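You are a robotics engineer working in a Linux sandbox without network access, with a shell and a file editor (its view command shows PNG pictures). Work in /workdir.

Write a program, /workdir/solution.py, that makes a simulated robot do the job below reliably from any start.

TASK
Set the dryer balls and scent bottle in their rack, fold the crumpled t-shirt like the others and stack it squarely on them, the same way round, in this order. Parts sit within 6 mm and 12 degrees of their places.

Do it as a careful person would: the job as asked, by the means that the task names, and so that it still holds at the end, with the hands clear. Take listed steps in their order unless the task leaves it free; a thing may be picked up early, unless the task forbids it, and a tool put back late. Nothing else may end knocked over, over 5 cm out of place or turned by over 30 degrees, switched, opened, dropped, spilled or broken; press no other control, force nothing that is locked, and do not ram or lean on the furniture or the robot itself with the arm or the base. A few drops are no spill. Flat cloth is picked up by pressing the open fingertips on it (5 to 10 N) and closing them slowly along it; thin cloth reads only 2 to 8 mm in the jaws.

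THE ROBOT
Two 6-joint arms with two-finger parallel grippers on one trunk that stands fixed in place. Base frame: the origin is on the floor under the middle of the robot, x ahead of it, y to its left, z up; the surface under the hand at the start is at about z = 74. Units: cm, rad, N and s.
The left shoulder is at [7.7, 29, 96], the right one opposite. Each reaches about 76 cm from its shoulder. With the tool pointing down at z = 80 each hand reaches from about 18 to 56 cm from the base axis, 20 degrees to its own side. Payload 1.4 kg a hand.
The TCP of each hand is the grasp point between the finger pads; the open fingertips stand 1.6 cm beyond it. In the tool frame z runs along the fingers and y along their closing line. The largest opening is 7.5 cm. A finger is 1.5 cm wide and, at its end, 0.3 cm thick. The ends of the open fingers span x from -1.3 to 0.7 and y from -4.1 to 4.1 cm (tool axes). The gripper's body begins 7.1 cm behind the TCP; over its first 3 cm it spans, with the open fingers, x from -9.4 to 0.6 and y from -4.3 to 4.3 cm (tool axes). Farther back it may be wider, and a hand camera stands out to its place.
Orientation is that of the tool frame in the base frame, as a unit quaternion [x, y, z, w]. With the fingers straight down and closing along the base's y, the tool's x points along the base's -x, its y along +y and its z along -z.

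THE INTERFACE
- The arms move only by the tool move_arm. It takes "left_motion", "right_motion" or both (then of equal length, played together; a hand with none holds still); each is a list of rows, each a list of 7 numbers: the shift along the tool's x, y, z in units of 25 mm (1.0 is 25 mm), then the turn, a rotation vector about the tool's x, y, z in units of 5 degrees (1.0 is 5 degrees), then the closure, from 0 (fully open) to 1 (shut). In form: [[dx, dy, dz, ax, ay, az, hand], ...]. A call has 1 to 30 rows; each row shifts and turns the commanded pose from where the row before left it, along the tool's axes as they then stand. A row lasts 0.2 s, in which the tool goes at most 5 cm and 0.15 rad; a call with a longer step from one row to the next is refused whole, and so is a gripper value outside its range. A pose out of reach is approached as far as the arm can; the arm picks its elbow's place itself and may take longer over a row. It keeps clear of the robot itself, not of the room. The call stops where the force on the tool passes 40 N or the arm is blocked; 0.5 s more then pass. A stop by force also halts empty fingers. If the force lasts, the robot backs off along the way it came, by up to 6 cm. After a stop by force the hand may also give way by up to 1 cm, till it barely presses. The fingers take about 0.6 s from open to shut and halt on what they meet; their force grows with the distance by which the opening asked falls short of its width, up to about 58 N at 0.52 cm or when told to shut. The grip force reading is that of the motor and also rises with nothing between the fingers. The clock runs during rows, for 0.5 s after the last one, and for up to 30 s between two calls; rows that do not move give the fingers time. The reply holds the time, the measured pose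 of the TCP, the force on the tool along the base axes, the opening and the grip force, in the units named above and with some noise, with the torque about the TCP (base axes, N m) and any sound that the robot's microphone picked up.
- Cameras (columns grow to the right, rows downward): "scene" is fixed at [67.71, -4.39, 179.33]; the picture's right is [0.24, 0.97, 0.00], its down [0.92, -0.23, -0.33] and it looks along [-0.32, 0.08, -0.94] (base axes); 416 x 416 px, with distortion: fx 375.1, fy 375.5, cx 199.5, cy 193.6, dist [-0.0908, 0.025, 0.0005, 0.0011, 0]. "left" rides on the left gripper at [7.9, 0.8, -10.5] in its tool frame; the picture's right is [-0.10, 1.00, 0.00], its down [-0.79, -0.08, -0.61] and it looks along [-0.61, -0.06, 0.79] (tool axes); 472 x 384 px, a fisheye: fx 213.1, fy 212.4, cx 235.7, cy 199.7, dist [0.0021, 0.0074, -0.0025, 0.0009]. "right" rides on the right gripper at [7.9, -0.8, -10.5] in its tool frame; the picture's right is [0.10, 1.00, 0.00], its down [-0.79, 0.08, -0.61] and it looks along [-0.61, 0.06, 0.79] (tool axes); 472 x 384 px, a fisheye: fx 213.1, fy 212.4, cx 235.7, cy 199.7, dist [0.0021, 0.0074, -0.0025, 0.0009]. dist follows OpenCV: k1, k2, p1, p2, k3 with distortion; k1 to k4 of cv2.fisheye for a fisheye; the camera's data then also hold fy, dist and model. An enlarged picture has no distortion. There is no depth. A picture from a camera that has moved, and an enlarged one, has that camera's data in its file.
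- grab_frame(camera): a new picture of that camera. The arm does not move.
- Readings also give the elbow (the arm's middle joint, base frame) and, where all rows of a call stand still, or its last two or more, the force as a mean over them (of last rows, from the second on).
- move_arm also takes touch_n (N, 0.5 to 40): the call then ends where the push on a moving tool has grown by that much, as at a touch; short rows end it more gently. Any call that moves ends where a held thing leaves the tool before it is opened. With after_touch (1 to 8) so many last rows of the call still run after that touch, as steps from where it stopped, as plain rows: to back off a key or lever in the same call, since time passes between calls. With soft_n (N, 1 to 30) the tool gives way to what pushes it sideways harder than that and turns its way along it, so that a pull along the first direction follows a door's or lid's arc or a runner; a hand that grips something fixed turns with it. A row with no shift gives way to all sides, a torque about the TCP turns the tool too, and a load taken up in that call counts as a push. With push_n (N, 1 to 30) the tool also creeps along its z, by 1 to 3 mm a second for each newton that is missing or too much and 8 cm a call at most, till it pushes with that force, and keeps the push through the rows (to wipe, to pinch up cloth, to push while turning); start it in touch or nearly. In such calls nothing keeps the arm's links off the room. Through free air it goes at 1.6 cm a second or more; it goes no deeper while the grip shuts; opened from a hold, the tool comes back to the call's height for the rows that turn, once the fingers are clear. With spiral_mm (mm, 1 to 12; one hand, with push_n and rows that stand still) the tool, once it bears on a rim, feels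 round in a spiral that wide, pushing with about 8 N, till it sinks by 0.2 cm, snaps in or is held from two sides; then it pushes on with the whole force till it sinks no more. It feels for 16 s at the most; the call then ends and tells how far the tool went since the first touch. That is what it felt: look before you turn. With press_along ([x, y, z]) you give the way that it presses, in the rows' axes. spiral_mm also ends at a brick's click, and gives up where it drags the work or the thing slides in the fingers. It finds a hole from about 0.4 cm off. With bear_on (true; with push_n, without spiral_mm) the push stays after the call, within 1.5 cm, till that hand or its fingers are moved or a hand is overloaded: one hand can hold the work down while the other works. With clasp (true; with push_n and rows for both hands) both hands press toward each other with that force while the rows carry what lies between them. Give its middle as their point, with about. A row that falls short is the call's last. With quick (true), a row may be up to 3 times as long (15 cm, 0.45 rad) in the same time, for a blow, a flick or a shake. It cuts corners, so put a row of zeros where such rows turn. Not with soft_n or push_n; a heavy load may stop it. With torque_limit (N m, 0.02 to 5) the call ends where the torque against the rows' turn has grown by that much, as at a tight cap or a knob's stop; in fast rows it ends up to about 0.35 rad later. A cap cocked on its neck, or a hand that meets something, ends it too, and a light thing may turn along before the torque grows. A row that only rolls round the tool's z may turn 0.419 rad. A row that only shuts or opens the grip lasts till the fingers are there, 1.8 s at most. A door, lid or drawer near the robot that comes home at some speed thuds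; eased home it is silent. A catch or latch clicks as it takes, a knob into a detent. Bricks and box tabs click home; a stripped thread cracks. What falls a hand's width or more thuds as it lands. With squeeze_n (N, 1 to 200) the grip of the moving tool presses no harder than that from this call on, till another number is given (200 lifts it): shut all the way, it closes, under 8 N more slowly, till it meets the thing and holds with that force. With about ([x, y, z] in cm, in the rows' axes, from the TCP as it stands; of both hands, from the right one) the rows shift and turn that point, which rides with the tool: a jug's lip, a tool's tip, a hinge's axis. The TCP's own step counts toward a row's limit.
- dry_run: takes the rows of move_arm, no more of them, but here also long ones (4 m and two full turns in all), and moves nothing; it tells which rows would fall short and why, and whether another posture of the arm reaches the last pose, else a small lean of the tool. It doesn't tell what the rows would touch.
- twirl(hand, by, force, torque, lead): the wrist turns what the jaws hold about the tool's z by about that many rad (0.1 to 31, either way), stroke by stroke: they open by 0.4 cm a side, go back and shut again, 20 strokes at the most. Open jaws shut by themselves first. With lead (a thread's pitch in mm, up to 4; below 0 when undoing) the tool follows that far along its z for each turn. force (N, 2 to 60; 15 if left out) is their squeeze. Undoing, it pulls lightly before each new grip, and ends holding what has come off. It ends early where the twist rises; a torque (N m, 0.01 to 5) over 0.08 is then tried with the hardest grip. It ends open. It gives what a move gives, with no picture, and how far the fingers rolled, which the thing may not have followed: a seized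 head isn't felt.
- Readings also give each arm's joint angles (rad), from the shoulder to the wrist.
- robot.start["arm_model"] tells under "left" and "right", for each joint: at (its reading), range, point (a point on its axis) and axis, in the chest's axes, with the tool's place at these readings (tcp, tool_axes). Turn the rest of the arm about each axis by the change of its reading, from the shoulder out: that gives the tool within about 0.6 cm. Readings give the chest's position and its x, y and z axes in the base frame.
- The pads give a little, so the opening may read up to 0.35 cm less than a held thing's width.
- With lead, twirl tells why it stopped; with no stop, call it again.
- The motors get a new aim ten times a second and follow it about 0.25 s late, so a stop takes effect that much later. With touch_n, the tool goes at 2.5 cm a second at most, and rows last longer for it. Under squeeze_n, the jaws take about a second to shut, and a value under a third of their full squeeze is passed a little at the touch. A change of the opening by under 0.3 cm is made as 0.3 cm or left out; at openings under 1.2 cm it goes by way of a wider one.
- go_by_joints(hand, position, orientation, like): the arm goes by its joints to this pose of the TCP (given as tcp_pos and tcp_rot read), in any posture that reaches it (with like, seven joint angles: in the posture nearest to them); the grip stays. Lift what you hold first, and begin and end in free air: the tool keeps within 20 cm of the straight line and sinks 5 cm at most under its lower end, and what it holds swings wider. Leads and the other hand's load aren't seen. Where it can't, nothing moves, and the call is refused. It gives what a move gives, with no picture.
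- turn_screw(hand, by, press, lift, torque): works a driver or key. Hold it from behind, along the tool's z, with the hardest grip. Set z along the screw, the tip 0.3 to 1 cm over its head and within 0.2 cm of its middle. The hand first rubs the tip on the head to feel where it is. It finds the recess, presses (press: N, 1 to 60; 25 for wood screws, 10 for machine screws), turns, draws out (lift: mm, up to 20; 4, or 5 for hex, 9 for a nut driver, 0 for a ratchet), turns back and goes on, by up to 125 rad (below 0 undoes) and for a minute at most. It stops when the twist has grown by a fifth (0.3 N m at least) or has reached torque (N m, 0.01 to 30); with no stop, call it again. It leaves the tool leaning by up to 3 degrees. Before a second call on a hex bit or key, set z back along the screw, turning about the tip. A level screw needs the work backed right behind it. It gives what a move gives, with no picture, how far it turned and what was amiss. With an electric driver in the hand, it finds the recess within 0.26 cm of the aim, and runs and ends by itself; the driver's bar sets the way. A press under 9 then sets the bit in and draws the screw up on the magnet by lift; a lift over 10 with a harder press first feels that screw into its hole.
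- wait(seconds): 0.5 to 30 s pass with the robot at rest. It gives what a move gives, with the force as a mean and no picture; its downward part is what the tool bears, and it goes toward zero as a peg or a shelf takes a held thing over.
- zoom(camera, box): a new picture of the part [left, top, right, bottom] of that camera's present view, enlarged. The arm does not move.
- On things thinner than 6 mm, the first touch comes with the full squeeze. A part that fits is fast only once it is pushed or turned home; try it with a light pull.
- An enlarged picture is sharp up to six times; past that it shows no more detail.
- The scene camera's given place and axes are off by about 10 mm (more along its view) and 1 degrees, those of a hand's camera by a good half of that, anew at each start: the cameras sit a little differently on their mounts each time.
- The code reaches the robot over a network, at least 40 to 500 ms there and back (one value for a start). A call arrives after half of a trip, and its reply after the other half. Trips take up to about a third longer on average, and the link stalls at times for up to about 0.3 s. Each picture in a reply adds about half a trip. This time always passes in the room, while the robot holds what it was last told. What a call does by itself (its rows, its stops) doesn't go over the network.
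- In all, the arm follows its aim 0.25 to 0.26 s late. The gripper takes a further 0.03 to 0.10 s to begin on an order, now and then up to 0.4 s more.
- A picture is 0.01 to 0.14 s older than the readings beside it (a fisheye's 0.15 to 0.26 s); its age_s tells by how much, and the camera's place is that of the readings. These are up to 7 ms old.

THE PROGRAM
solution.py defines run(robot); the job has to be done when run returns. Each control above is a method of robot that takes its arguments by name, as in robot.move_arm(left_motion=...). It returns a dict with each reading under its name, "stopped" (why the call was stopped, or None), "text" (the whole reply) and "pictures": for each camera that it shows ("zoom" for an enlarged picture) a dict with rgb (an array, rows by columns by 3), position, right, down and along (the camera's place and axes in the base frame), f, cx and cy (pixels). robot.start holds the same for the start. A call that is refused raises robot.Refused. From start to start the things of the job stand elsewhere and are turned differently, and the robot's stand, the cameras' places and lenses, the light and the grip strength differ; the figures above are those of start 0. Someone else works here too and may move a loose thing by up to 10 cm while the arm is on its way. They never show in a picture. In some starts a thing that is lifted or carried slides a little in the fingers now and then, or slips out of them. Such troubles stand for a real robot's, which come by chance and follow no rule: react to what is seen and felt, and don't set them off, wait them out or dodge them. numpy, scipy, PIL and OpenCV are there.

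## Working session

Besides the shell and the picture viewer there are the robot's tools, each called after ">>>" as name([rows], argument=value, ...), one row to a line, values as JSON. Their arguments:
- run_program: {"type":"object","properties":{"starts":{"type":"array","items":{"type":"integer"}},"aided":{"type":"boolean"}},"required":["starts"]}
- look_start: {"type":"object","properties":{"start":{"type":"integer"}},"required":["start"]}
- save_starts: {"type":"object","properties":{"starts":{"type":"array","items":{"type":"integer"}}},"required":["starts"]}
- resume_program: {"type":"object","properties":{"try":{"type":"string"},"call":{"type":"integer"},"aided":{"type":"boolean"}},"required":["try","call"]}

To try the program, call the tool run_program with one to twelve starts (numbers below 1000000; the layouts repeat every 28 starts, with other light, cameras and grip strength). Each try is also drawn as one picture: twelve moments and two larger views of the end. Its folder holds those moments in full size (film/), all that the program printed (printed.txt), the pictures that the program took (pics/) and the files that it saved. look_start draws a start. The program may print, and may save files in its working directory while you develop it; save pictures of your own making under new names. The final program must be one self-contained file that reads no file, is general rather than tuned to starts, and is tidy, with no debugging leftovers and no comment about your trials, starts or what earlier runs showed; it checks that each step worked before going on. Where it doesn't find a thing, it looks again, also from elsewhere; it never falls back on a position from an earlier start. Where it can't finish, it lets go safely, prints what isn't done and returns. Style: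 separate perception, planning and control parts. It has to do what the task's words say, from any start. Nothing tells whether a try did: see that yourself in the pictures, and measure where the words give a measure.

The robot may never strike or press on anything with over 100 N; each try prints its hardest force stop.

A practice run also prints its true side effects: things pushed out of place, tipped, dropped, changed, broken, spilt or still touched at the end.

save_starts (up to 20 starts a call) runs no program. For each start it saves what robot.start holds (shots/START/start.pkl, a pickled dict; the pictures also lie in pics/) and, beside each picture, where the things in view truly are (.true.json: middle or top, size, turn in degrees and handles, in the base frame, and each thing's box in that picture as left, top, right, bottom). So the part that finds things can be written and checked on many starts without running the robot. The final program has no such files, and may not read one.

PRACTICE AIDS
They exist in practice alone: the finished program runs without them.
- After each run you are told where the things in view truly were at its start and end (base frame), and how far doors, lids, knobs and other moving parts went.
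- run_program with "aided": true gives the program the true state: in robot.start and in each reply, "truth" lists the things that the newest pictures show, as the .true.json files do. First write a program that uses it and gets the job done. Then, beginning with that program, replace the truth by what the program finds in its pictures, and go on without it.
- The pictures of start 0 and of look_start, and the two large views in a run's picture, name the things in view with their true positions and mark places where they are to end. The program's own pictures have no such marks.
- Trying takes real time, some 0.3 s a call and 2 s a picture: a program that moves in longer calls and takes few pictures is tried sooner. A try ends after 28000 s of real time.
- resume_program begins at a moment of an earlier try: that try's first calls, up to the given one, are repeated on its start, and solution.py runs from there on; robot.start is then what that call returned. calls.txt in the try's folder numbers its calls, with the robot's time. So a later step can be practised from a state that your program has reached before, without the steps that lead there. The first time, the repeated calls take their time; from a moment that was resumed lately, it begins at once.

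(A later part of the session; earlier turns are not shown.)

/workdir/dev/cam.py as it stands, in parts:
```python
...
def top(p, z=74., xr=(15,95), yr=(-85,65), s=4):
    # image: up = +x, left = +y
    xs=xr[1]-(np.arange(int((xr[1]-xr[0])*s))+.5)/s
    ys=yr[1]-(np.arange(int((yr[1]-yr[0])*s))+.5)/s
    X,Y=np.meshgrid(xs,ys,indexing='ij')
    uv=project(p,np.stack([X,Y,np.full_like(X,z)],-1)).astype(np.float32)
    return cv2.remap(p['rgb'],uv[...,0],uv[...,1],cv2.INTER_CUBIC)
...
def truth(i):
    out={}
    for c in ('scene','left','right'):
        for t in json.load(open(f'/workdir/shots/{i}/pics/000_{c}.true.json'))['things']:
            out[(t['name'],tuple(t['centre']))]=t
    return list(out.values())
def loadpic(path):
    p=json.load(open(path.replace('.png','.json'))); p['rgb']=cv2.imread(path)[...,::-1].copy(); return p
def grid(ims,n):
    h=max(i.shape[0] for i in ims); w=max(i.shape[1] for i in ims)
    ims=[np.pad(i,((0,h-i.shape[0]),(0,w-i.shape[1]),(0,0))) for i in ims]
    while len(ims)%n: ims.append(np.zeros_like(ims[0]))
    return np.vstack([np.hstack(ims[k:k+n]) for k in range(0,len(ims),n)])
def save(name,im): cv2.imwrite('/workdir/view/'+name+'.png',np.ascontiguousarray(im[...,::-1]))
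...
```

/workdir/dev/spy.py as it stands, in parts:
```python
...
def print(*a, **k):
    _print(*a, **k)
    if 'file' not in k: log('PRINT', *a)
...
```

```bash
cd /workdir/dev; cat x_base.py x_arc.py x_lay2.py x_strip.py x_half3.py; cat spy.py build.sh lib.py m.py ed.py r.sh
```

```text
import numpy as np, cv2, time, pickle
from scipy.spatial.transform import Rotation
np.set_printoptions(precision=2,suppress=True,linewidth=200)
_log=open('log.txt','a')
T0=time.time()
def log(*a): print(*a,file=_log,flush=True)
SIGN = {'left': 1.0, 'right': -1.0}
LOW = np.array([-2.583, -1.536, 0.5, -1.536, 0.035, -2.059])
HIGH = np.array([3.019, 2.059, 3.054, 1.536, 3.107, 2.059])
def ik(side, p, R):
    s = SIGN[side]
    w = np.asarray(p, float) - R @ (4.4, 0, 16.63) - (6.0, 30.0 * s, 96.0)
    yaw = np.arctan2(w[1], w[0])
    out = np.array([np.cos(yaw), np.sin(yaw), 0.0]); nrm = np.array([-out[1], out[0], 0.0])
    z = R[:, 2]
    pitch = np.arctan2(z @ out, z[2]) % (2 * np.pi)
    r = np.hypot(w[0], w[1]) - 2.0 - 7.4 * np.sin(pitch); h = w[2] - 7.4 * np.cos(pitch)
    c = (r * r + h * h - 26.4 ** 2 - 25.225 ** 2) / (2 * 26.4 * 25.225)
    if abs(c) >= 1: return None
    bend = np.arccos(c)
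    q2 = np.arctan2(r, h) - np.arctan2(25.225 * np.sin(bend), 26.4 + 25.225 * c)
    q3 = bend + 0.2402
    y0 = nrm - (nrm @ z) * z
    roll = np.arctan2(y0 @ R[:, 0], y0 @ R[:, 1])
    return np.array([-s * yaw, q2, q3, pitch - q2 - q3, np.pi / 2 + s * np.arcsin(z @ nrm), -s * roll])
def ok(h,p,R):
    q=ik(h,p,R); return q is not None and (q>LOW+.06).all() and (q<HIGH-.06).all()
def bearing(h,p): return np.degrees(np.arctan2(p[1]-30*SIGN[h],p[0]-6))
def auto(h,p,yaw=None,up=0,least=0):
    b=bearing(h,p); yaw=b if yaw is None else yaw
    for lean in range(least,91,2):
        R=pose(yaw,lean,b)
        if ok(h,p,R) and ok(h,np.add(p,(0,0,up)),R): return R
    raise ValueError(('unreachable',h,p,yaw))
def project(p, P):
    P=np.asarray(P,float); d=P-np.asarray(p['position'])
    x=d@np.asarray(p['right']); y=d@np.asarray(p['down']); z=d@np.asarray(p['along'])
    m=p.get('model'); k=p.get('dist')
    if m=='fisheye':
        r=np.hypot(x,y); t=np.arctan2(r,z); t2=t*t
        td=t*(1+t2*(k[0]+t2*(k[1]+t2*(k[2]+t2*k[3])))); s=td/np.maximum(r,1e-9)
        a,b=x*s,y*s
    else:
        a,b=x/z,y/z
        if k is not None:
            r2=a*a+b*b; g=1+r2*(k[0]+r2*(k[1]+r2*k[4]))
            a,b=a*g+2*k[2]*a*b+k[3]*(r2+2*a*a), b*g+k[2]*(r2+2*b*b)+2*k[3]*a*b
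    return np.stack([p['f']*a+p['cx'], p.get('fy',p['f'])*b+p['cy']],-1)
def pose(yaw=0., lean=0., toward=0.):
    yaw,lean,toward=np.radians([yaw,lean,toward])
    R = Rotation.from_rotvec([0, 0, yaw]).as_matrix() @ np.diag([-1., 1, -1])
    return Rotation.from_rotvec(lean * np.array([np.sin(toward), -np.cos(toward), 0])).as_matrix() @ R
class Rig:
    def __init__(s,robot):
        s.robot=robot; s.r=robot.start if 'left_tcp_pos' in robot.start else robot.wait(seconds=.5); s.cmd={}; s.grip={}
        for h in ('left','right'):
            s.cmd[h]=s.read(h); s.grip[h]=0. if s.r[h+'_opening']>7.2 else (1. if s.r[h+'_grasp_force']>3 else 1-s.r[h+'_opening']/7.5)
        s.scene=robot.start['pictures'].get('scene') or robot.grab_frame(camera='scene')['pictures']['scene']
    def read(s,h): return np.array(s.r[h+'_tcp_pos']),Rotation.from_quat(s.r[h+'_tcp_rot']).as_matrix()
    def move(s,left=None,right=None,step=3.,tag='',turn=.14,**o):
        # each: list of (p,R,grip[,n rows])
        W={h:w for h,w in (('left',left),('right',right)) if w}
        cur={h:(*s.cmd[h],s.grip[h]) for h in W}; rows={h:[] for h in W}
        for k in range(max(len(w) for w in W.values())):
            tg={}; n=1
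            for h,w in W.items():
                t=w[k] if k<len(w) else (None,None,None)
                tg[h]=[c if v is None else v for c,v in zip(cur[h],t[:3])]; tg[h][0]=np.array(tg[h][0],float)
                n=max(n,int(np.ceil(np.linalg.norm(tg[h][0]-cur[h][0])/step)),int(np.ceil(Rotation.from_matrix(cur[h][1].T@tg[h][1]).magnitude()/turn)),t[3] if len(t)>3 else 1)
            for h in W:
                p,R,g=cur[h]; rv=Rotation.from_matrix(R.T@tg[h][1]).as_rotvec()/n; d=(tg[h][0]-p)/n
                for i in range(n):
                    rows[h].append([float(v) for v in (*(R.T@d/2.5),*(rv/np.radians(5)),round(min(1,max(0,g+(tg[h][2]-g)*(i+1)/n)),4))]); R=R@Rotation.from_rotvec(rv).as_matrix()
                cur[h]=tuple(tg[h])
        N=len(next(iter(rows.values())))
        for a in range(0,N,30):
            s.r=s.robot.move_arm(**{h+'_motion':rows[h][a:a+30] for h in W},**o)
            notes={k:v for k,v in s.r.items() if isinstance(v,str) and k!='text' and 'allow' not in k}
            if s.r['stopped'] or any('reach' in k for k in notes): break
        for h in W:
            s.cmd[h]=cur[h][:2]; s.grip[h]=cur[h][2]
            p,R=s.read(h)
            log(tag,'t',s.r['time_s'],h,'at',p,'err',p-s.cmd[h][0],np.degrees(Rotation.from_matrix(R@s.cmd[h][1].T).as_rotvec()),'F',s.r[h+'_ft_force'],'open',s.r[h+'_opening'],s.r[h+'_grasp_force'],str(list(notes.values())[-1:])[:90] if notes else '')
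            if notes or 'push_n' in o: s.cmd[h]=(p,R)
        return s.r
    def zoom(s,P,half):
        u,v=project(s.scene,P); h=half*s.scene['f']/np.linalg.norm(np.array(P)-s.scene['position'])
        h=min(h,207); u=np.clip(u,h,415-h); v=np.clip(v,h,415-h)
        r=s.robot.zoom(camera='scene',box=[int(u-h),int(v-h),int(u+h),int(v+h)]); s.r['truth']=r.get('truth',[]); return r['pictures']['zoom']
    def things(s,name): return [t for t in s.r['truth'] if name in t['name']]
    def shirt(s,tag='',P=(48,-12,75),half=38):
        s.zoom(P,half)
        for t in s.things('shirt'):
            if 'lies_open' in t or 'folded' not in t['name']: log('SHIRT',tag,'wall %.0f'%(time.time()-T0),{k:v for k,v in t.items() if k not in('name','box')})
    def goto(s,h,p,R=None,grip=None,**o):
        R=auto(h,p) if R is None else R
        return s.move(**{h:[(p,R,grip)]},**o)
    def settle(s,h,p,n=1):
        for i in range(n):
            e=np.array(p)-s.read(h)[0]
            s.move(**{h:[(s.cmd[h][0]+e,None,None,1)]},tag='settle')
    def park(s,*hs):
        s.move(**{h:[(lambda p:(p,fit(h,p,s.cmd[h][1]),None))(s.cmd[h][0]*(1,1,0)+(0,0,max(88,s.cmd[h][0][2]))),((22,SIGN[h]*45,95),pose(SIGN[h]*30),None)] for h in hs},step=4.5)
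    def pinch(s,P,opening=4.,press=1.3,rows=3,**o):
        # P: {hand:(xy,R)}
        g0=1-opening/7.5
        tip=lambda xy,R,z:np.array([*xy,z])-R@(-.3-np.clip(R[2,0]*5,-1,1),0,1.6)
        s.move(**{h:[(tip(xy,R,83),R,g0),(tip(xy,R,78),R,g0)] for h,(xy,R) in P.items()},step=4.5)
        s.move(**{h:[(tip(xy,R,74-press),R,g0)] for h,(xy,R) in P.items()},step=1.2,tag='down')
        s.move(**{h:[(None,None,1,1)] for h in P},tag='shut',squeeze_n=40)
    def both(s,*P,step=4,**k):
        W=[[((x,y+sg*w/2,z),auto(h,(x,y+sg*w/2,z),**k),1) for h,sg in SIGN.items()] for x,y,w,z in P]
        s.move(left=[w[0] for w in W],right=[w[1] for w in W],step=step)
    def top(s,h,xy,yaw=None,up=6): return xy,auto(h,(*xy,75),yaw,up=up)
    def duo(s,*P,step=4,w=23,**k):
        # (x,y,z,theta): centre and direction of the right->left hand line
        W=[]
        for x,y,z,th in P:
            d=np.array([np.cos(np.radians(th)),np.sin(np.radians(th)),0])*w/2
            W.append([(np.array([x,y,z])+sg*d,auto(h,np.array([x,y,z])+sg*d,**k),1) for h,sg in SIGN.items()])
        s.move(left=[w[0] for w in W],right=[w[1] for w in W],step=step)
def lpose(yaw,lx,ly): return pose(yaw,np.hypot(lx,ly),np.degrees(np.arctan2(ly,lx)))
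def fit(h,p,R,up=0,off=(0,0,0)):
    b=np.radians(bearing(h,p))
    for a in range(0,112,2):
        S=Rotation.from_rotvec(np.radians(a)*np.array([np.sin(b),-np.cos(b),0])).as_matrix()@R
        q=np.array(p)-S@off
        if ok(h,q,S) and ok(h,np.add(q,(0,0,up)),S): return S
    raise ValueError(('unreachable',h,p))
def tip(h,p,R,grip=None,up=0):
    S=fit(h,p,R,up,(-.3,0,1.6)); return (np.array(p,float)-S@(-.3,0,1.6),S,grip)
def observer(h,eye,at):
    # hand pose that puts its camera at eye looking at 'at'
    s=SIGN[h]; eye=np.array(eye,float); d=np.array(at)-eye; d/=np.linalg.norm(d)
    ca=np.array([-.61,-.06*s,.79]); ca/=np.linalg.norm(ca); best=None
    R0=Rotation.align_vectors([d],[ca])[0].as_matrix()
    for a in range(0,360,10):
        R=Rotation.from_rotvec(d*np.radians(a)).as_matrix()@R0; p=eye-R@(7.9,.8*s,-10.5)
        if ok(h,p,R) and p[2]>80:
            q=ik(h,p,R); c=abs(q[5])+abs(q[4]-1.57)
            if best is None or c<best[0]: best=(c,p,R)
    return best[1],best[2]
def teal_points(g,P,half,off=(.7,-2.)):
    p=g.zoom(P,half); p=dict(p); p['position']=np.array(p['position'])+(*off,0)
    X,Y=np.meshgrid(np.arange(P[0]-half,P[0]+half,.2),np.arange(P[1]-half,P[1]+half,.2),indexing='ij')
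    uv=project(p,np.stack([X,Y,np.full_like(X,74.4)],-1)).astype(np.float32)
    im=cv2.remap(p['rgb'],uv[...,0],uv[...,1],cv2.INTER_LINEAR).astype(float)
    m=cv2.morphologyEx((im[...,1]>1.25*im[...,0]+5).astype(np.uint8),cv2.MORPH_OPEN,np.ones((3,3)))
    n,L,S,C=cv2.connectedComponentsWithStats(m); m=L==1+np.argmax(S[1:,4])
    return np.stack([X[m],Y[m]],-1)
def arc(g,A,B,Y,lift=4.5,zend=1.2,opening=3.5,press=.8,lean=None,rel=.65):
    lean=lean or {h:(0,0) for h in A}
    g.pinch({h:(A[h],fit(h,(*A[h],74-press),pose(Y[h]),10,(-.3,0,1.6))) for h in A},opening=opening,press=press)
    W={}
    for h in A:
        a,b=np.array(A[h]),np.array(B[h]); L=np.linalg.norm(b-a); W[h]=[]
        for t in (.2,.4,.6,.8,1):
            p=np.array([*(a+(b-a)*(1-np.cos(np.pi*t))/2),74.6+min(lift,L*.42)*np.sin(np.pi*t)+t*zend])
            W[h].append(tip(h,p,lpose(Y[h],lean[h][0]*t,lean[h][1]*t),1))
    g.move(**W,step=2.,tag='fold')
    g.move(**{h:[(None,None,rel,1)] for h in A})
    g.move(**{h:[(g.cmd[h][0]-g.cmd[h][1][:,2]*3+(0,0,4),None,None)] for h in A})
def run(robot):
    g=Rig(robot)
    A={'left':(59.9,14.1),'right':(42,.7)}; Y={'left':0,'right':69}
    g.pinch({h:(A[h],fit(h,(*A[h],76),pose(Y[h]),7)) for h in A},opening=3.5,press=.8)
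    w=np.linalg.norm(np.subtract(A['left'],A['right']))+.3
    def duo(*P,step=4):
        W={h:[] for h in A}
        for x,y,z,th,lean in P:
            for h,s in SIGN.items():
                p=np.array([x+s*w/2*np.cos(np.radians(th)),y+s*w/2*np.sin(np.radians(th)),z])
                W[h].append(tip(h,p,lpose(Y[h]+(th-37)*.85,lean,0),1))
        g.move(**W,step=step)
    duo((51,6,85,45,0),(52,3,95,65,0),(53,0,105,80,0),(55,-3,113,90,0),(58,-3,117,90,0),(65,-3,117,90,0),(71,-3,116,90,0))
    robot.grab_frame(camera='left'); g.shirt('hang',(66,-3,100),25)
    duo((71,-3,112,90,0),(62,-3,100,90,0),(52,-3,90,90,20),(40,-3,80,90,25),(31.5,-3,75.5,90,25),step=3)
    robot.grab_frame(camera='left'); robot.grab_frame(camera='right')
    g.move(left=[(None,None,.6,1)],right=[(None,None,.6,1)])
    g.move(**{h:[(g.cmd[h][0]+(-3,0,5),None,None)] for h in A})
    g.park('left','right')
    g.shirt('free',(50,-2,75),28)
def run(robot):
    g=Rig(robot)
    A={'left':(59.9,14.1),'right':(42,.7)}; Y={'left':0,'right':69}
    g.pinch({h:(A[h],fit(h,(*A[h],76),pose(Y[h]),7)) for h in A},opening=3.5,press=.8)
    w=np.linalg.norm(np.subtract(A['left'],A['right']))+.3
    def duo(*P,step=4):
        W={h:[] for h in A}
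        for x,y,z,th,lean in P:
            for h,s in SIGN.items():
                p=np.array([x+s*w/2*np.cos(np.radians(th)),y+s*w/2*np.sin(np.radians(th)),z])
                W[h].append(tip(h,p,lpose(Y[h]+(th-37)*.85,lean,0),1))
        g.move(**W,step=step)
    duo((51,6,85,45,0),(52,3,95,65,0),(53,0,105,80,0),(55,-3,113,90,0),(58,-3,117,90,0),(65,-3,117,90,0),(71,-3,116,90,0))
    duo((71,-3,112,90,0),(63,-3,100,90,0),(54,-3,90,90,20),(43,-3,80,90,25),(34.5,-3,75.5,90,25),step=3)
    g.move(left=[(None,None,.6,1)],right=[(None,None,.6,1)])
    g.move(**{h:[(g.cmd[h][0]+(-3,0,5),None,None)] for h in A})
    g.park('left','right')
    Q=teal_points(g,(52,-2,75),27); band=Q[abs(Q[:,0]-66)<1]; yl,yr=band[:,1].max(),band[:,1].min(); yc=(yl+yr)/2; log('body',yl,yr)
    arc(g,{'left':(66,yl-1),'right':(66,yr+1)},{'left':(66,yc+4.6),'right':(66,yc-4.6)},{'left':-10,'right':10})
    g.park('left','right'); Q=teal_points(g,(52,-2,75),27); band=Q[abs(Q[:,0]-52)<1]; yc=(band[:,1].max()+band[:,1].min())/2
    for h,s in SIGN.items():
        T=Q[s*Q[:,1]>(s*Q[:,1]).max()-1].mean(0); a=T-(0,s*.6); b=(a[0],2*(yc+s*9.3)-a[1]+s*.8); log('sleeve',a,b)
        arc(g,{h:a},{h:b},{h:0},lift=7,zend=1.5); g.park(h)
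    g.shirt('strip',(52,-2,75),27)
def run(robot):
    g=Rig(robot)
    A={'left':(32.3,4.2),'right':(33.6,-10.4)}; ap=24
    def P(h,yaw,l=ap):   # mirrored yaw; lean about the closing line, fingers inward
        s=SIGN[h]; y=s*yaw; t=y if s*np.sin(np.radians(y))<0 else y+180
        return pose(y,l,t)
    Y0,Y1,Y2=70,75,88
    g.pinch({h:(A[h],P(h,Y0)) for h in A},opening=3.5,press=1.0)
    robot.grab_frame(camera='left')
    if min(g.r[h+'_opening'] for h in A)<.08: return
    for h in A: A[h]=(A[h][0],A[h][1]-SIGN[h]*.9)
    def duo(*Q,step=3):
        g.move(**{h:[tip(h,(x,A[h][1]+dy,z),P(h,y),1) for x,z,y,dy in Q] for h in A},step=step)
    duo((32.5,79,Y0,0),(31,86,Y1,0),(30,93,Y1,0))
    robot.grab_frame(camera='left')
    g.shirt('up',(48,-2,75),22)
    t=[t for t in g.things('shirt') if 'lies_open' in t][0]; H=np.mean(t['own_corners'][:2],0); 
    xe=H[0]+1; xf=xe-20.5; dy=0
    duo((xf,93,Y1,dy*.3),*[(xf+20*np.sin(a),75.5+18*np.cos(a),Y1+10*np.sin(a),dy) for a in np.radians([30,55,75])],(xe,76,Y2,dy))
    robot.grab_frame(camera='left'); robot.grab_frame(camera='right')
    g.move(**{h:[(None,None,.7,1)] for h in A})
    g.move(**{h:[(g.cmd[h][0]+(2,SIGN[h]*2,5),fit(h,g.cmd[h][0]+(2,SIGN[h]*2,5),g.cmd[h][1]),None)] for h in A})
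    g.park('left','right'); g.shirt('half',(49,-2,75),16)


import time, pickle
np.set_printoptions(precision=1, suppress=True, linewidth=200)
_LOG = open('log.txt', 'a'); _S = {'t': 0, 'truth': [], 'n': 0, 'T0': time.time()}
def log(*a): print('%3d %5.1f' % (_S['n'], _S['t']), *a, file=_LOG, flush=True)
def tr(name, p):
    T = [np.array(t['centre']) for t in _S['truth'] if name in t['name']]
    return 'true-seen %s' % (min(T, key=lambda c: length(c - p)) - p) if T else ''
class spy:
    def __init__(s, robot): s.r = robot; s.start = robot.start; s.Refused = robot.Refused
    def __getattr__(s, n):
        def call(**k):
            r = getattr(s.r, n)(**k); _S['n'] += 1; _S['t'] = r.get('time_s', _S['t'])
            if r.get('pictures'): _S['truth'] = r.get('truth', [])
            return r
        return call
_print = print
def print(*a, **k):
    _print(*a, **k)
    if 'file' not in k: log('PRINT', *a)
def keep(view, wood):
    d = {k: v for k, v in vars(view).items() if k not in ('tone', 'lit')}
    if d['tool'] is not None: d['tool'] = tuple(d['tool'])
    pickle.dump((_S['n'], d, wood, _S['truth']), open('views.pkl', 'ab'))
def tb():
    R = [t for t in _S['truth'] if 'rack' in t['name']]; B = [t for t in _S['truth'] if 'bottle' in t['name']]
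    if not R or not B: return ''
    c = np.array(B[0]['centre']); s = min((at(Frame(R[0]['centre'], R[0]['yaw'] + k).world(SOCKET), RACK_Z + 3.2) for k in (0, 180)), key=lambda p: length(p - c))
    return 'TRUE middle-socket %s tilt %s' % (c - s, B[0]['tilt'])
#!/bin/bash
# build.sh [extra dev files]: concatenates the source parts into solution.py
cd /workdir; cat src/*.py $(for f in "$@"; do echo dev/$f; done) > solution.py; python3 -m py_compile solution.py; date
import glob,numpy as np
np.set_printoptions(precision=2,suppress=True,linewidth=220)
for _f in sorted(glob.glob('/workdir/src/*.py')): exec(compile(open(_f).read(),_f,'exec'))
import cam,pickle,json,time
def show(plan,*marks,vals=None,s=1):
    L=np.stack([plan.light+plan.warm/3-plan.green/3,plan.light+plan.warm/3+plan.green*2/3,plan.light-plan.warm*2/3-plan.green/3],-1)+np.array([4.95,4.77,4.5])
    im=np.clip(np.exp(L),0,255).astype(np.uint8) if vals is None else np.repeat(np.uint8(np.clip(vals,0,1)*255)[...,None],3,-1)
    im[~plan.seen]//=3; im=cv2.resize(im,None,fx=s,fy=s)
    for k,m in enumerate(marks):
        for q in np.reshape(m,(-1,2)):
            i,j=((q-plan.origin)/plan.step+.5)*s; cv2.circle(im,(int(j),int(i)),2,[(255,0,0),(0,0,255),(255,255,0),(255,0,255)][k%4],-1)
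    return im[::-1,::-1].copy()
def handview(i,e,h):
    s=cam.load(i); tool=Pose(np.array(s[h+'_tcp_pos']),Rotation.from_quat(s[h+'_tcp_rot']).as_matrix())
    v=View(s['pictures'][h]); ME=mount_error(v,tool); W=wood_tone(v)
    tool=Pose(*e['pose'][h]); v=View(e['pic'],W); v.position=v.position+tool.rot@ME; v.tool=tool; v.opening=e['opening'][h]
    return v
def draw(v,rgb,*sets,s=2,box=None):
    im=cv2.resize((255*(rgb/255.)**.75).astype(np.uint8),None,fx=s,fy=s,interpolation=cv2.INTER_CUBIC)
    for k,P in enumerate(sets):
        for u in v.pixels(P).reshape(-1,2):
            if np.abs(u).max()<2000: cv2.circle(im,tuple(np.int32((u+.5)*s)),1,[(0,255,0),(255,0,0),(0,0,255)][k],-1)
    return im
log=lambda *a:None
def views(run):
    out={}; f=open('/workdir/runs/'+run.replace('/','_start')+'/views.pkl','rb')
    while True:
        try: r=pickle.load(f); out[r[0]]=r
        except EOFError: return out
def getview(run,call):
    V=views(run); n,d,wood,truth=V[max(k for k in V if k<=call)]; p=cam.loadpic(cam.picfile(run,n)); v=View(p,wood); vars(v).update(d); v.rgb=p['rgb']; v.truth=truth
    if v.tool is not None: v.tool=Pose(*v.tool)
    return v
import sys,glob
from cam import *
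# m.py run:pic ... [c=l,t,r,b] [s=scale] [n=cols]
o=dict(c='0,0,472,384',s='0.85',n='4'); ims=[]
for a in sys.argv[1:]:
    if '=' in a: o[a[0]]=a[2:]
for a in sys.argv[1:]:
    if '=' in a: continue
    r,ps=a.split(':'); r=r.replace('/','_start')
    for p in ps.split(','):
        f=picfile(r,int(p)); l,t,rr,b=map(int,o['c'].split(',')); im=cv2.imread(f)[...,::-1]
        im=im[t:b,l:rr] if im.shape[1]==472 else cv2.resize(im,(b-t,b-t),interpolation=cv2.INTER_AREA)
        s=float(o['s']); im=cv2.resize(im,None,fx=s,fy=s,interpolation=cv2.INTER_CUBIC if s>1 else cv2.INTER_AREA); im=(255*(im/255.)**.75).astype(np.uint8)
        cv2.putText(im,a.split(':')[0][-6:]+':'+p,(4,14),0,.45,(255,255,0)); ims.append(im)
save('a',grid(ims,min(int(o['n']),len(ims))))
def sub(f,*pairs):
    f='/workdir/src/'+f+'.py'; s=open(f).read()
    for a,b in zip(pairs[::2],pairs[1::2]):
        assert s.count(a)==1,(f,s.count(a),a[:70]); s=s.replace(a,b)
    open(f,'w').write(s)
def between(f,a,b,new):
    f='/workdir/src/'+f+'.py'; s=open(f).read(); assert s.count(a)==1,(f,s.count(a),a); i=s.index(a); j=s.index(b,i+1) if b else len(s)
    open(f,'w').write(s[:i]+new+s[j:])
#!/bin/bash
# r.sh run pattern: greps the logs of a run
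for d in /workdir/runs/$1_start*; do echo "== ${d##*start}"; grep -E "$2" $d/log.txt | cut -c1-${3:-170}; done
```

```bash
cd /workdir/dev; cat cam.py lay.py; ls ../view | head -30; python3 lay.py; python3 -c "
import json,cam
for i in (0,5,14):
    for t in cam.truth(i,'scene') if 0 else []: print(t)
"; ls ../shots/14 ../shots/14/pics; cat ../shots/14/pics/000_scene.true.json | python3 -m json.tool --compact | cut -c1-3000
```

```text
import numpy as np, cv2, pickle, json
def project(p, P):
    P=np.asarray(P,float); d=P-np.asarray(p['position'])
    x=d@np.asarray(p['right']); y=d@np.asarray(p['down']); z=d@np.asarray(p['along'])
    m=p.get('model'); k=p.get('dist')
    if m=='fisheye':
        r=np.hypot(x,y); t=np.arctan2(r,z); t2=t*t
        td=t*(1+t2*(k[0]+t2*(k[1]+t2*(k[2]+t2*k[3])))); s=td/np.maximum(r,1e-9)
        a,b=x*s,y*s
    else:
        z=np.maximum(z,1e-3)
        a,b=x/z,y/z
        if k is not None:
            r2=a*a+b*b; g=1+r2*(k[0]+r2*(k[1]+r2*k[4]))
            a,b=a*g+2*k[2]*a*b+k[3]*(r2+2*a*a), b*g+k[2]*(r2+2*b*b)+2*k[3]*a*b
    return np.stack([p['f']*a+p['cx'], p.get('fy',p['f'])*b+p['cy']],-1)
def top(p, z=74., xr=(15,95), yr=(-85,65), s=4):
    # image: up = +x, left = +y
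    xs=xr[1]-(np.arange(int((xr[1]-xr[0])*s))+.5)/s
    ys=yr[1]-(np.arange(int((yr[1]-yr[0])*s))+.5)/s
    X,Y=np.meshgrid(xs,ys,indexing='ij')
    uv=project(p,np.stack([X,Y,np.full_like(X,z)],-1)).astype(np.float32)
    return cv2.remap(p['rgb'],uv[...,0],uv[...,1],cv2.INTER_CUBIC)
def load(i): return pickle.load(open(f'/workdir/shots/{i}/start.pkl','rb'))
def truth(i):
    out={}
    for c in ('scene','left','right'):
        for t in json.load(open(f'/workdir/shots/{i}/pics/000_{c}.true.json'))['things']:
            out[(t['name'],tuple(t['centre']))]=t
    return list(out.values())
def loadpic(path):
    p=json.load(open(path.replace('.png','.json'))); p['rgb']=cv2.imread(path)[...,::-1].copy(); return p
def grid(ims,n):
    h=max(i.shape[0] for i in ims); w=max(i.shape[1] for i in ims)
    ims=[np.pad(i,((0,h-i.shape[0]),(0,w-i.shape[1]),(0,0))) for i in ims]
    while len(ims)%n: ims.append(np.zeros_like(ims[0]))
    return np.vstack([np.hstack(ims[k:k+n]) for k in range(0,len(ims),n)])
def save(name,im): cv2.imwrite('/workdir/view/'+name+'.png',np.ascontiguousarray(im[...,::-1]))
import glob,os
def picfile(run,call):
    d='/workdir/runs/'+run.replace('/','_start'); fs=sorted((f for f in glob.glob(d+'/pics/*.png') if not os.path.basename(f).startswith('000')),key=lambda f:int(os.path.basename(f).split('_')[0]))
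    cs=[int(l.split()[0]) for l in open(d+'/calls.txt') if l.split() and l.split()[-1] in('zoom','grab_frame')]
    cs=cs[len(cs)-len(fs):]
    return fs[max(k for k,c in enumerate(cs) if c<=call)]
from cam import *
X0=[25,28,25,31,18,25,25,20,20,13,26,20,30,25,29,29,31,19,15,20,15,29,15,19,15,20,26,15]
PILE=[(54,-53,0),(52,-48,8),(43,-55,-22),(59,-51,-15),(49,-41,20),(46,-73,-25),(50,-63,8),(39,-48,16),(48,-47,0),(36.5,-42,-4),(50,-50,18),(52,-45,2),(48,-53,8),(47,-59,15),(60,-43,-3),(55,-55,-5),(55,-54,12),(47,-38,-31),(38,-62,25),(43.5,-48,25),(42,-51,-20),(58,-38,0),(42,-37,-15),(51,-43,2),(43,-42,20),(46,-49,0),(50,-40,-5),(44,-53,8)]
def rect(c,s,a):
    a=np.radians(a); R=np.array([[np.cos(a),-np.sin(a)],[np.sin(a),np.cos(a)]])
    return np.array(c[:2])+np.array([[-1,-1],[1,-1],[1,1],[-1,1]])*np.array(s[:2])/2@R.T
RACK=[[t for t in truth(i) if 'rack' in t['name']][0] for i in range(28)]
if __name__=='__main__':
    ims=[]; s=1.9
    px=lambda P:np.round(np.stack([(58-np.asarray(P)[...,1])*s,(95-np.asarray(P)[...,0])*s],-1)).astype(np.int32)
    for i in range(28):
        im=np.full((int(95*s),int(146*s),3),255,np.uint8)
        cv2.rectangle(im,tuple(px((X0[i]+60,58))),tuple(px((X0[i],-88))),(230,210,170),-1)
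        r=RACK[i]; cv2.fillPoly(im,[px(rect(r['centre'],r['size'],r['yaw']))],(100,50,20))
        cv2.fillPoly(im,[px(rect(PILE[i],(22.9,18.9),PILE[i][2]))],(20,130,130))
        for t in truth(i):
            if 'lies_open' in t: cv2.circle(im,tuple(px(t['centre'][:2])),int(10*s),(20,160,160),1)
        for sg,c in((1,(255,0,0)),(-1,(0,0,255))): cv2.circle(im,tuple(px((6,30*sg))),int(66*s),c,1); cv2.circle(im,tuple(px((6,30*sg))),3,c,-1)
        cv2.line(im,tuple(px((0,0))),tuple(px((95,0))),(150,150,150))
        cv2.putText(im,str(i),(4,14),0,.5,(0,0,0)); im[:,-1]=0; im[-1]=0; ims.append(im)
    save('a',grid(ims,6))
a.png
b.png
lay.png
m0.png
m1.png
t0.png
t1.png
../shots/14:
pics
start.pkl

../shots/14/pics:
000_left.json
000_left.png
000_left.true.json
000_right.json
000_right.png
000_right.true.json
000_scene.json
000_scene.png
000_scene.true.json
{"time_s":0.0,"things":[{"name":"wooden ball rack","centre":[55.9,34.9,74.9],"size":[13.2,24.4,1.8],"yaw":93.0,"tilt":0,"foot_top_z":[74.0,75.8],"box":[266,93,360,193]},{"name":"wool dryer ball","centre":[47.6,3.8,76.6],"size":[5.2,5.0,5.2],"yaw":-4.0,"tilt":0,"foot_top_z":[74.0,79.2],"box":[187,172,208,193]},{"name":"wool dryer ball","centre":[67.3,3.4,76.6],"size":[5.2,5.0,5.2],"yaw":-174.0,"tilt":0,"foot_top_z":[74.0,79.2],"box":[229,236,250,258]},{"name":"wool dryer ball","centre":[53.1,21.6,76.6],"size":[5.2,5.0,5.2],"yaw":3.0,"tilt":0,"foot_top_z":[74.0,79.2],"box":[255,150,277,172]},{"name":"wool dryer ball","centre":[41.5,19.9,76.6],"size":[5.2,5.0,5.2],"yaw":33.0,"tilt":0,"foot_top_z":[74.0,79.2],"box":[226,117,246,139]},{"name":"wool dryer ball","centre":[43.2,-5.8,76.6],"size":[5.2,5.0,5.2],"yaw":35.0,"tilt":0,"foot_top_z":[74.0,79.2],"box":[146,178,167,199]},{"name":"wool dryer ball","centre":[35.1,-21.6,76.6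],"size":[5.2,5.0,5.2],"yaw":-111.0,"tilt":0,"foot_top_z":[74.0,79.2],"box":[78,186,99,207]},{"name":"scent bottle","centre":[42.5,-15.3,77.2],"size":[2.4,2.4,6.4],"yaw":22.0,"tilt":0,"foot_top_z":[74.0,80.4],"box":[118,203,131,213]},{"name":"teal t-shirt","centre":[57.2,-14.0,76.2],"corners":[[57.5,-23.6,75.7],[67.8,-10.9,75.0],[51.6,-2.4,74.5],[46.1,-15.8,75.5]],"top_z":80.5,"own_corners":[[52.1,-16.4,74.3],[57.6,-13.4,74.2],[60.4,-20.2,74.1],[52.8,-2.5,74.1]],"lies_open":0.22,"neck":[61.7,-10.5,74.2],"box":[118,209,198,291]}]}
```

View /workdir/view/lay.png

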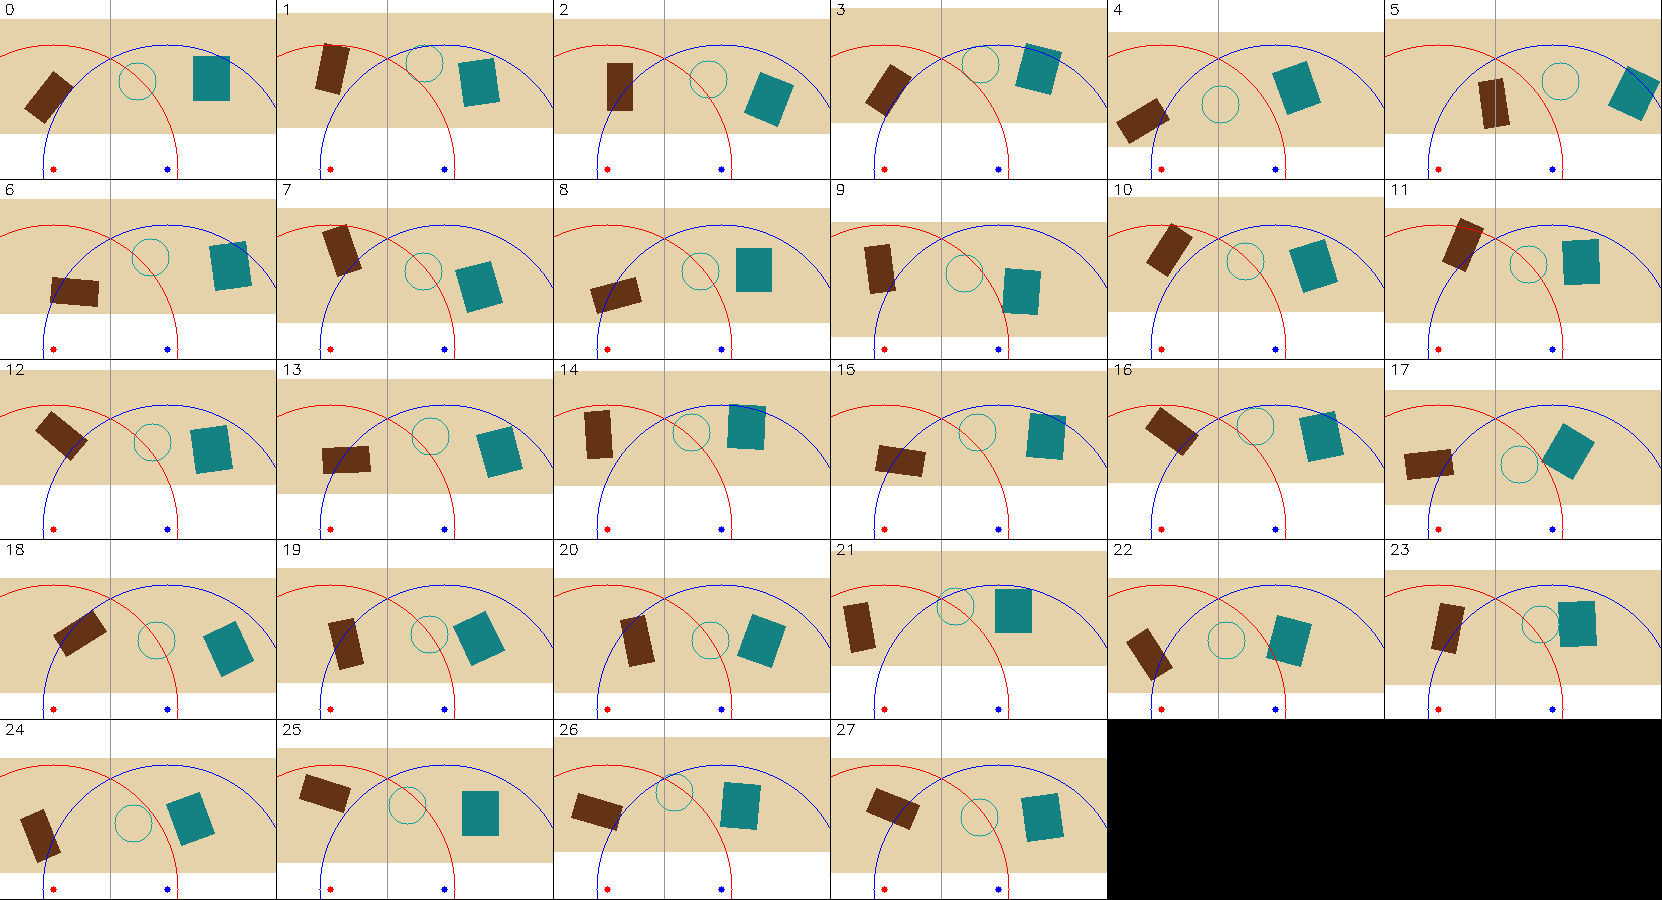

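```bash
cd /workdir/dev; cat > t16.py <<'E'
from cam import *
import glob
L=[('025',102),('027',115),('027',131),('028',142),('028',151),('028',161),('031',154),('034',164),('034',172)]
ims=[]
for r,n in L:
    f=glob.glob(f'/workdir/runs/{r}_start14/pics/{n}_*.png'); f=[x for x in f if 'zoom' in x or 'scene' in x] or f
    p=loadpic(f[0]); im=top(p,74.4,(22,88),(-40,30),7); im=(255*(im/255.)**.75).astype(np.uint8); cv2.putText(im,f[0][14:],(4,14),0,.45,(255,255,0)); ims.append(im); print(f,p['rgb'].shape)
save('a',grid(ims,3))
E
python3 t16.py
```

```text
['/workdir/runs/025_start14/pics/102_scene.png'] (416, 416, 3)
['/workdir/runs/027_start14/pics/115_zoom.png'] (416, 416, 3)
['/workdir/runs/027_start14/pics/131_zoom.png'] (416, 416, 3)
['/workdir/runs/028_start14/pics/142_zoom.png'] (416, 416, 3)
['/workdir/runs/028_start14/pics/151_zoom.png'] (416, 416, 3)
['/workdir/runs/028_start14/pics/161_zoom.png'] (416, 416, 3)
['/workdir/runs/031_start14/pics/154_zoom.png'] (416, 416, 3)
['/workdir/runs/034_start14/pics/164_zoom.png'] (416, 416, 3)
['/workdir/runs/034_start14/pics/172_zoom.png'] (416, 416, 3)
```

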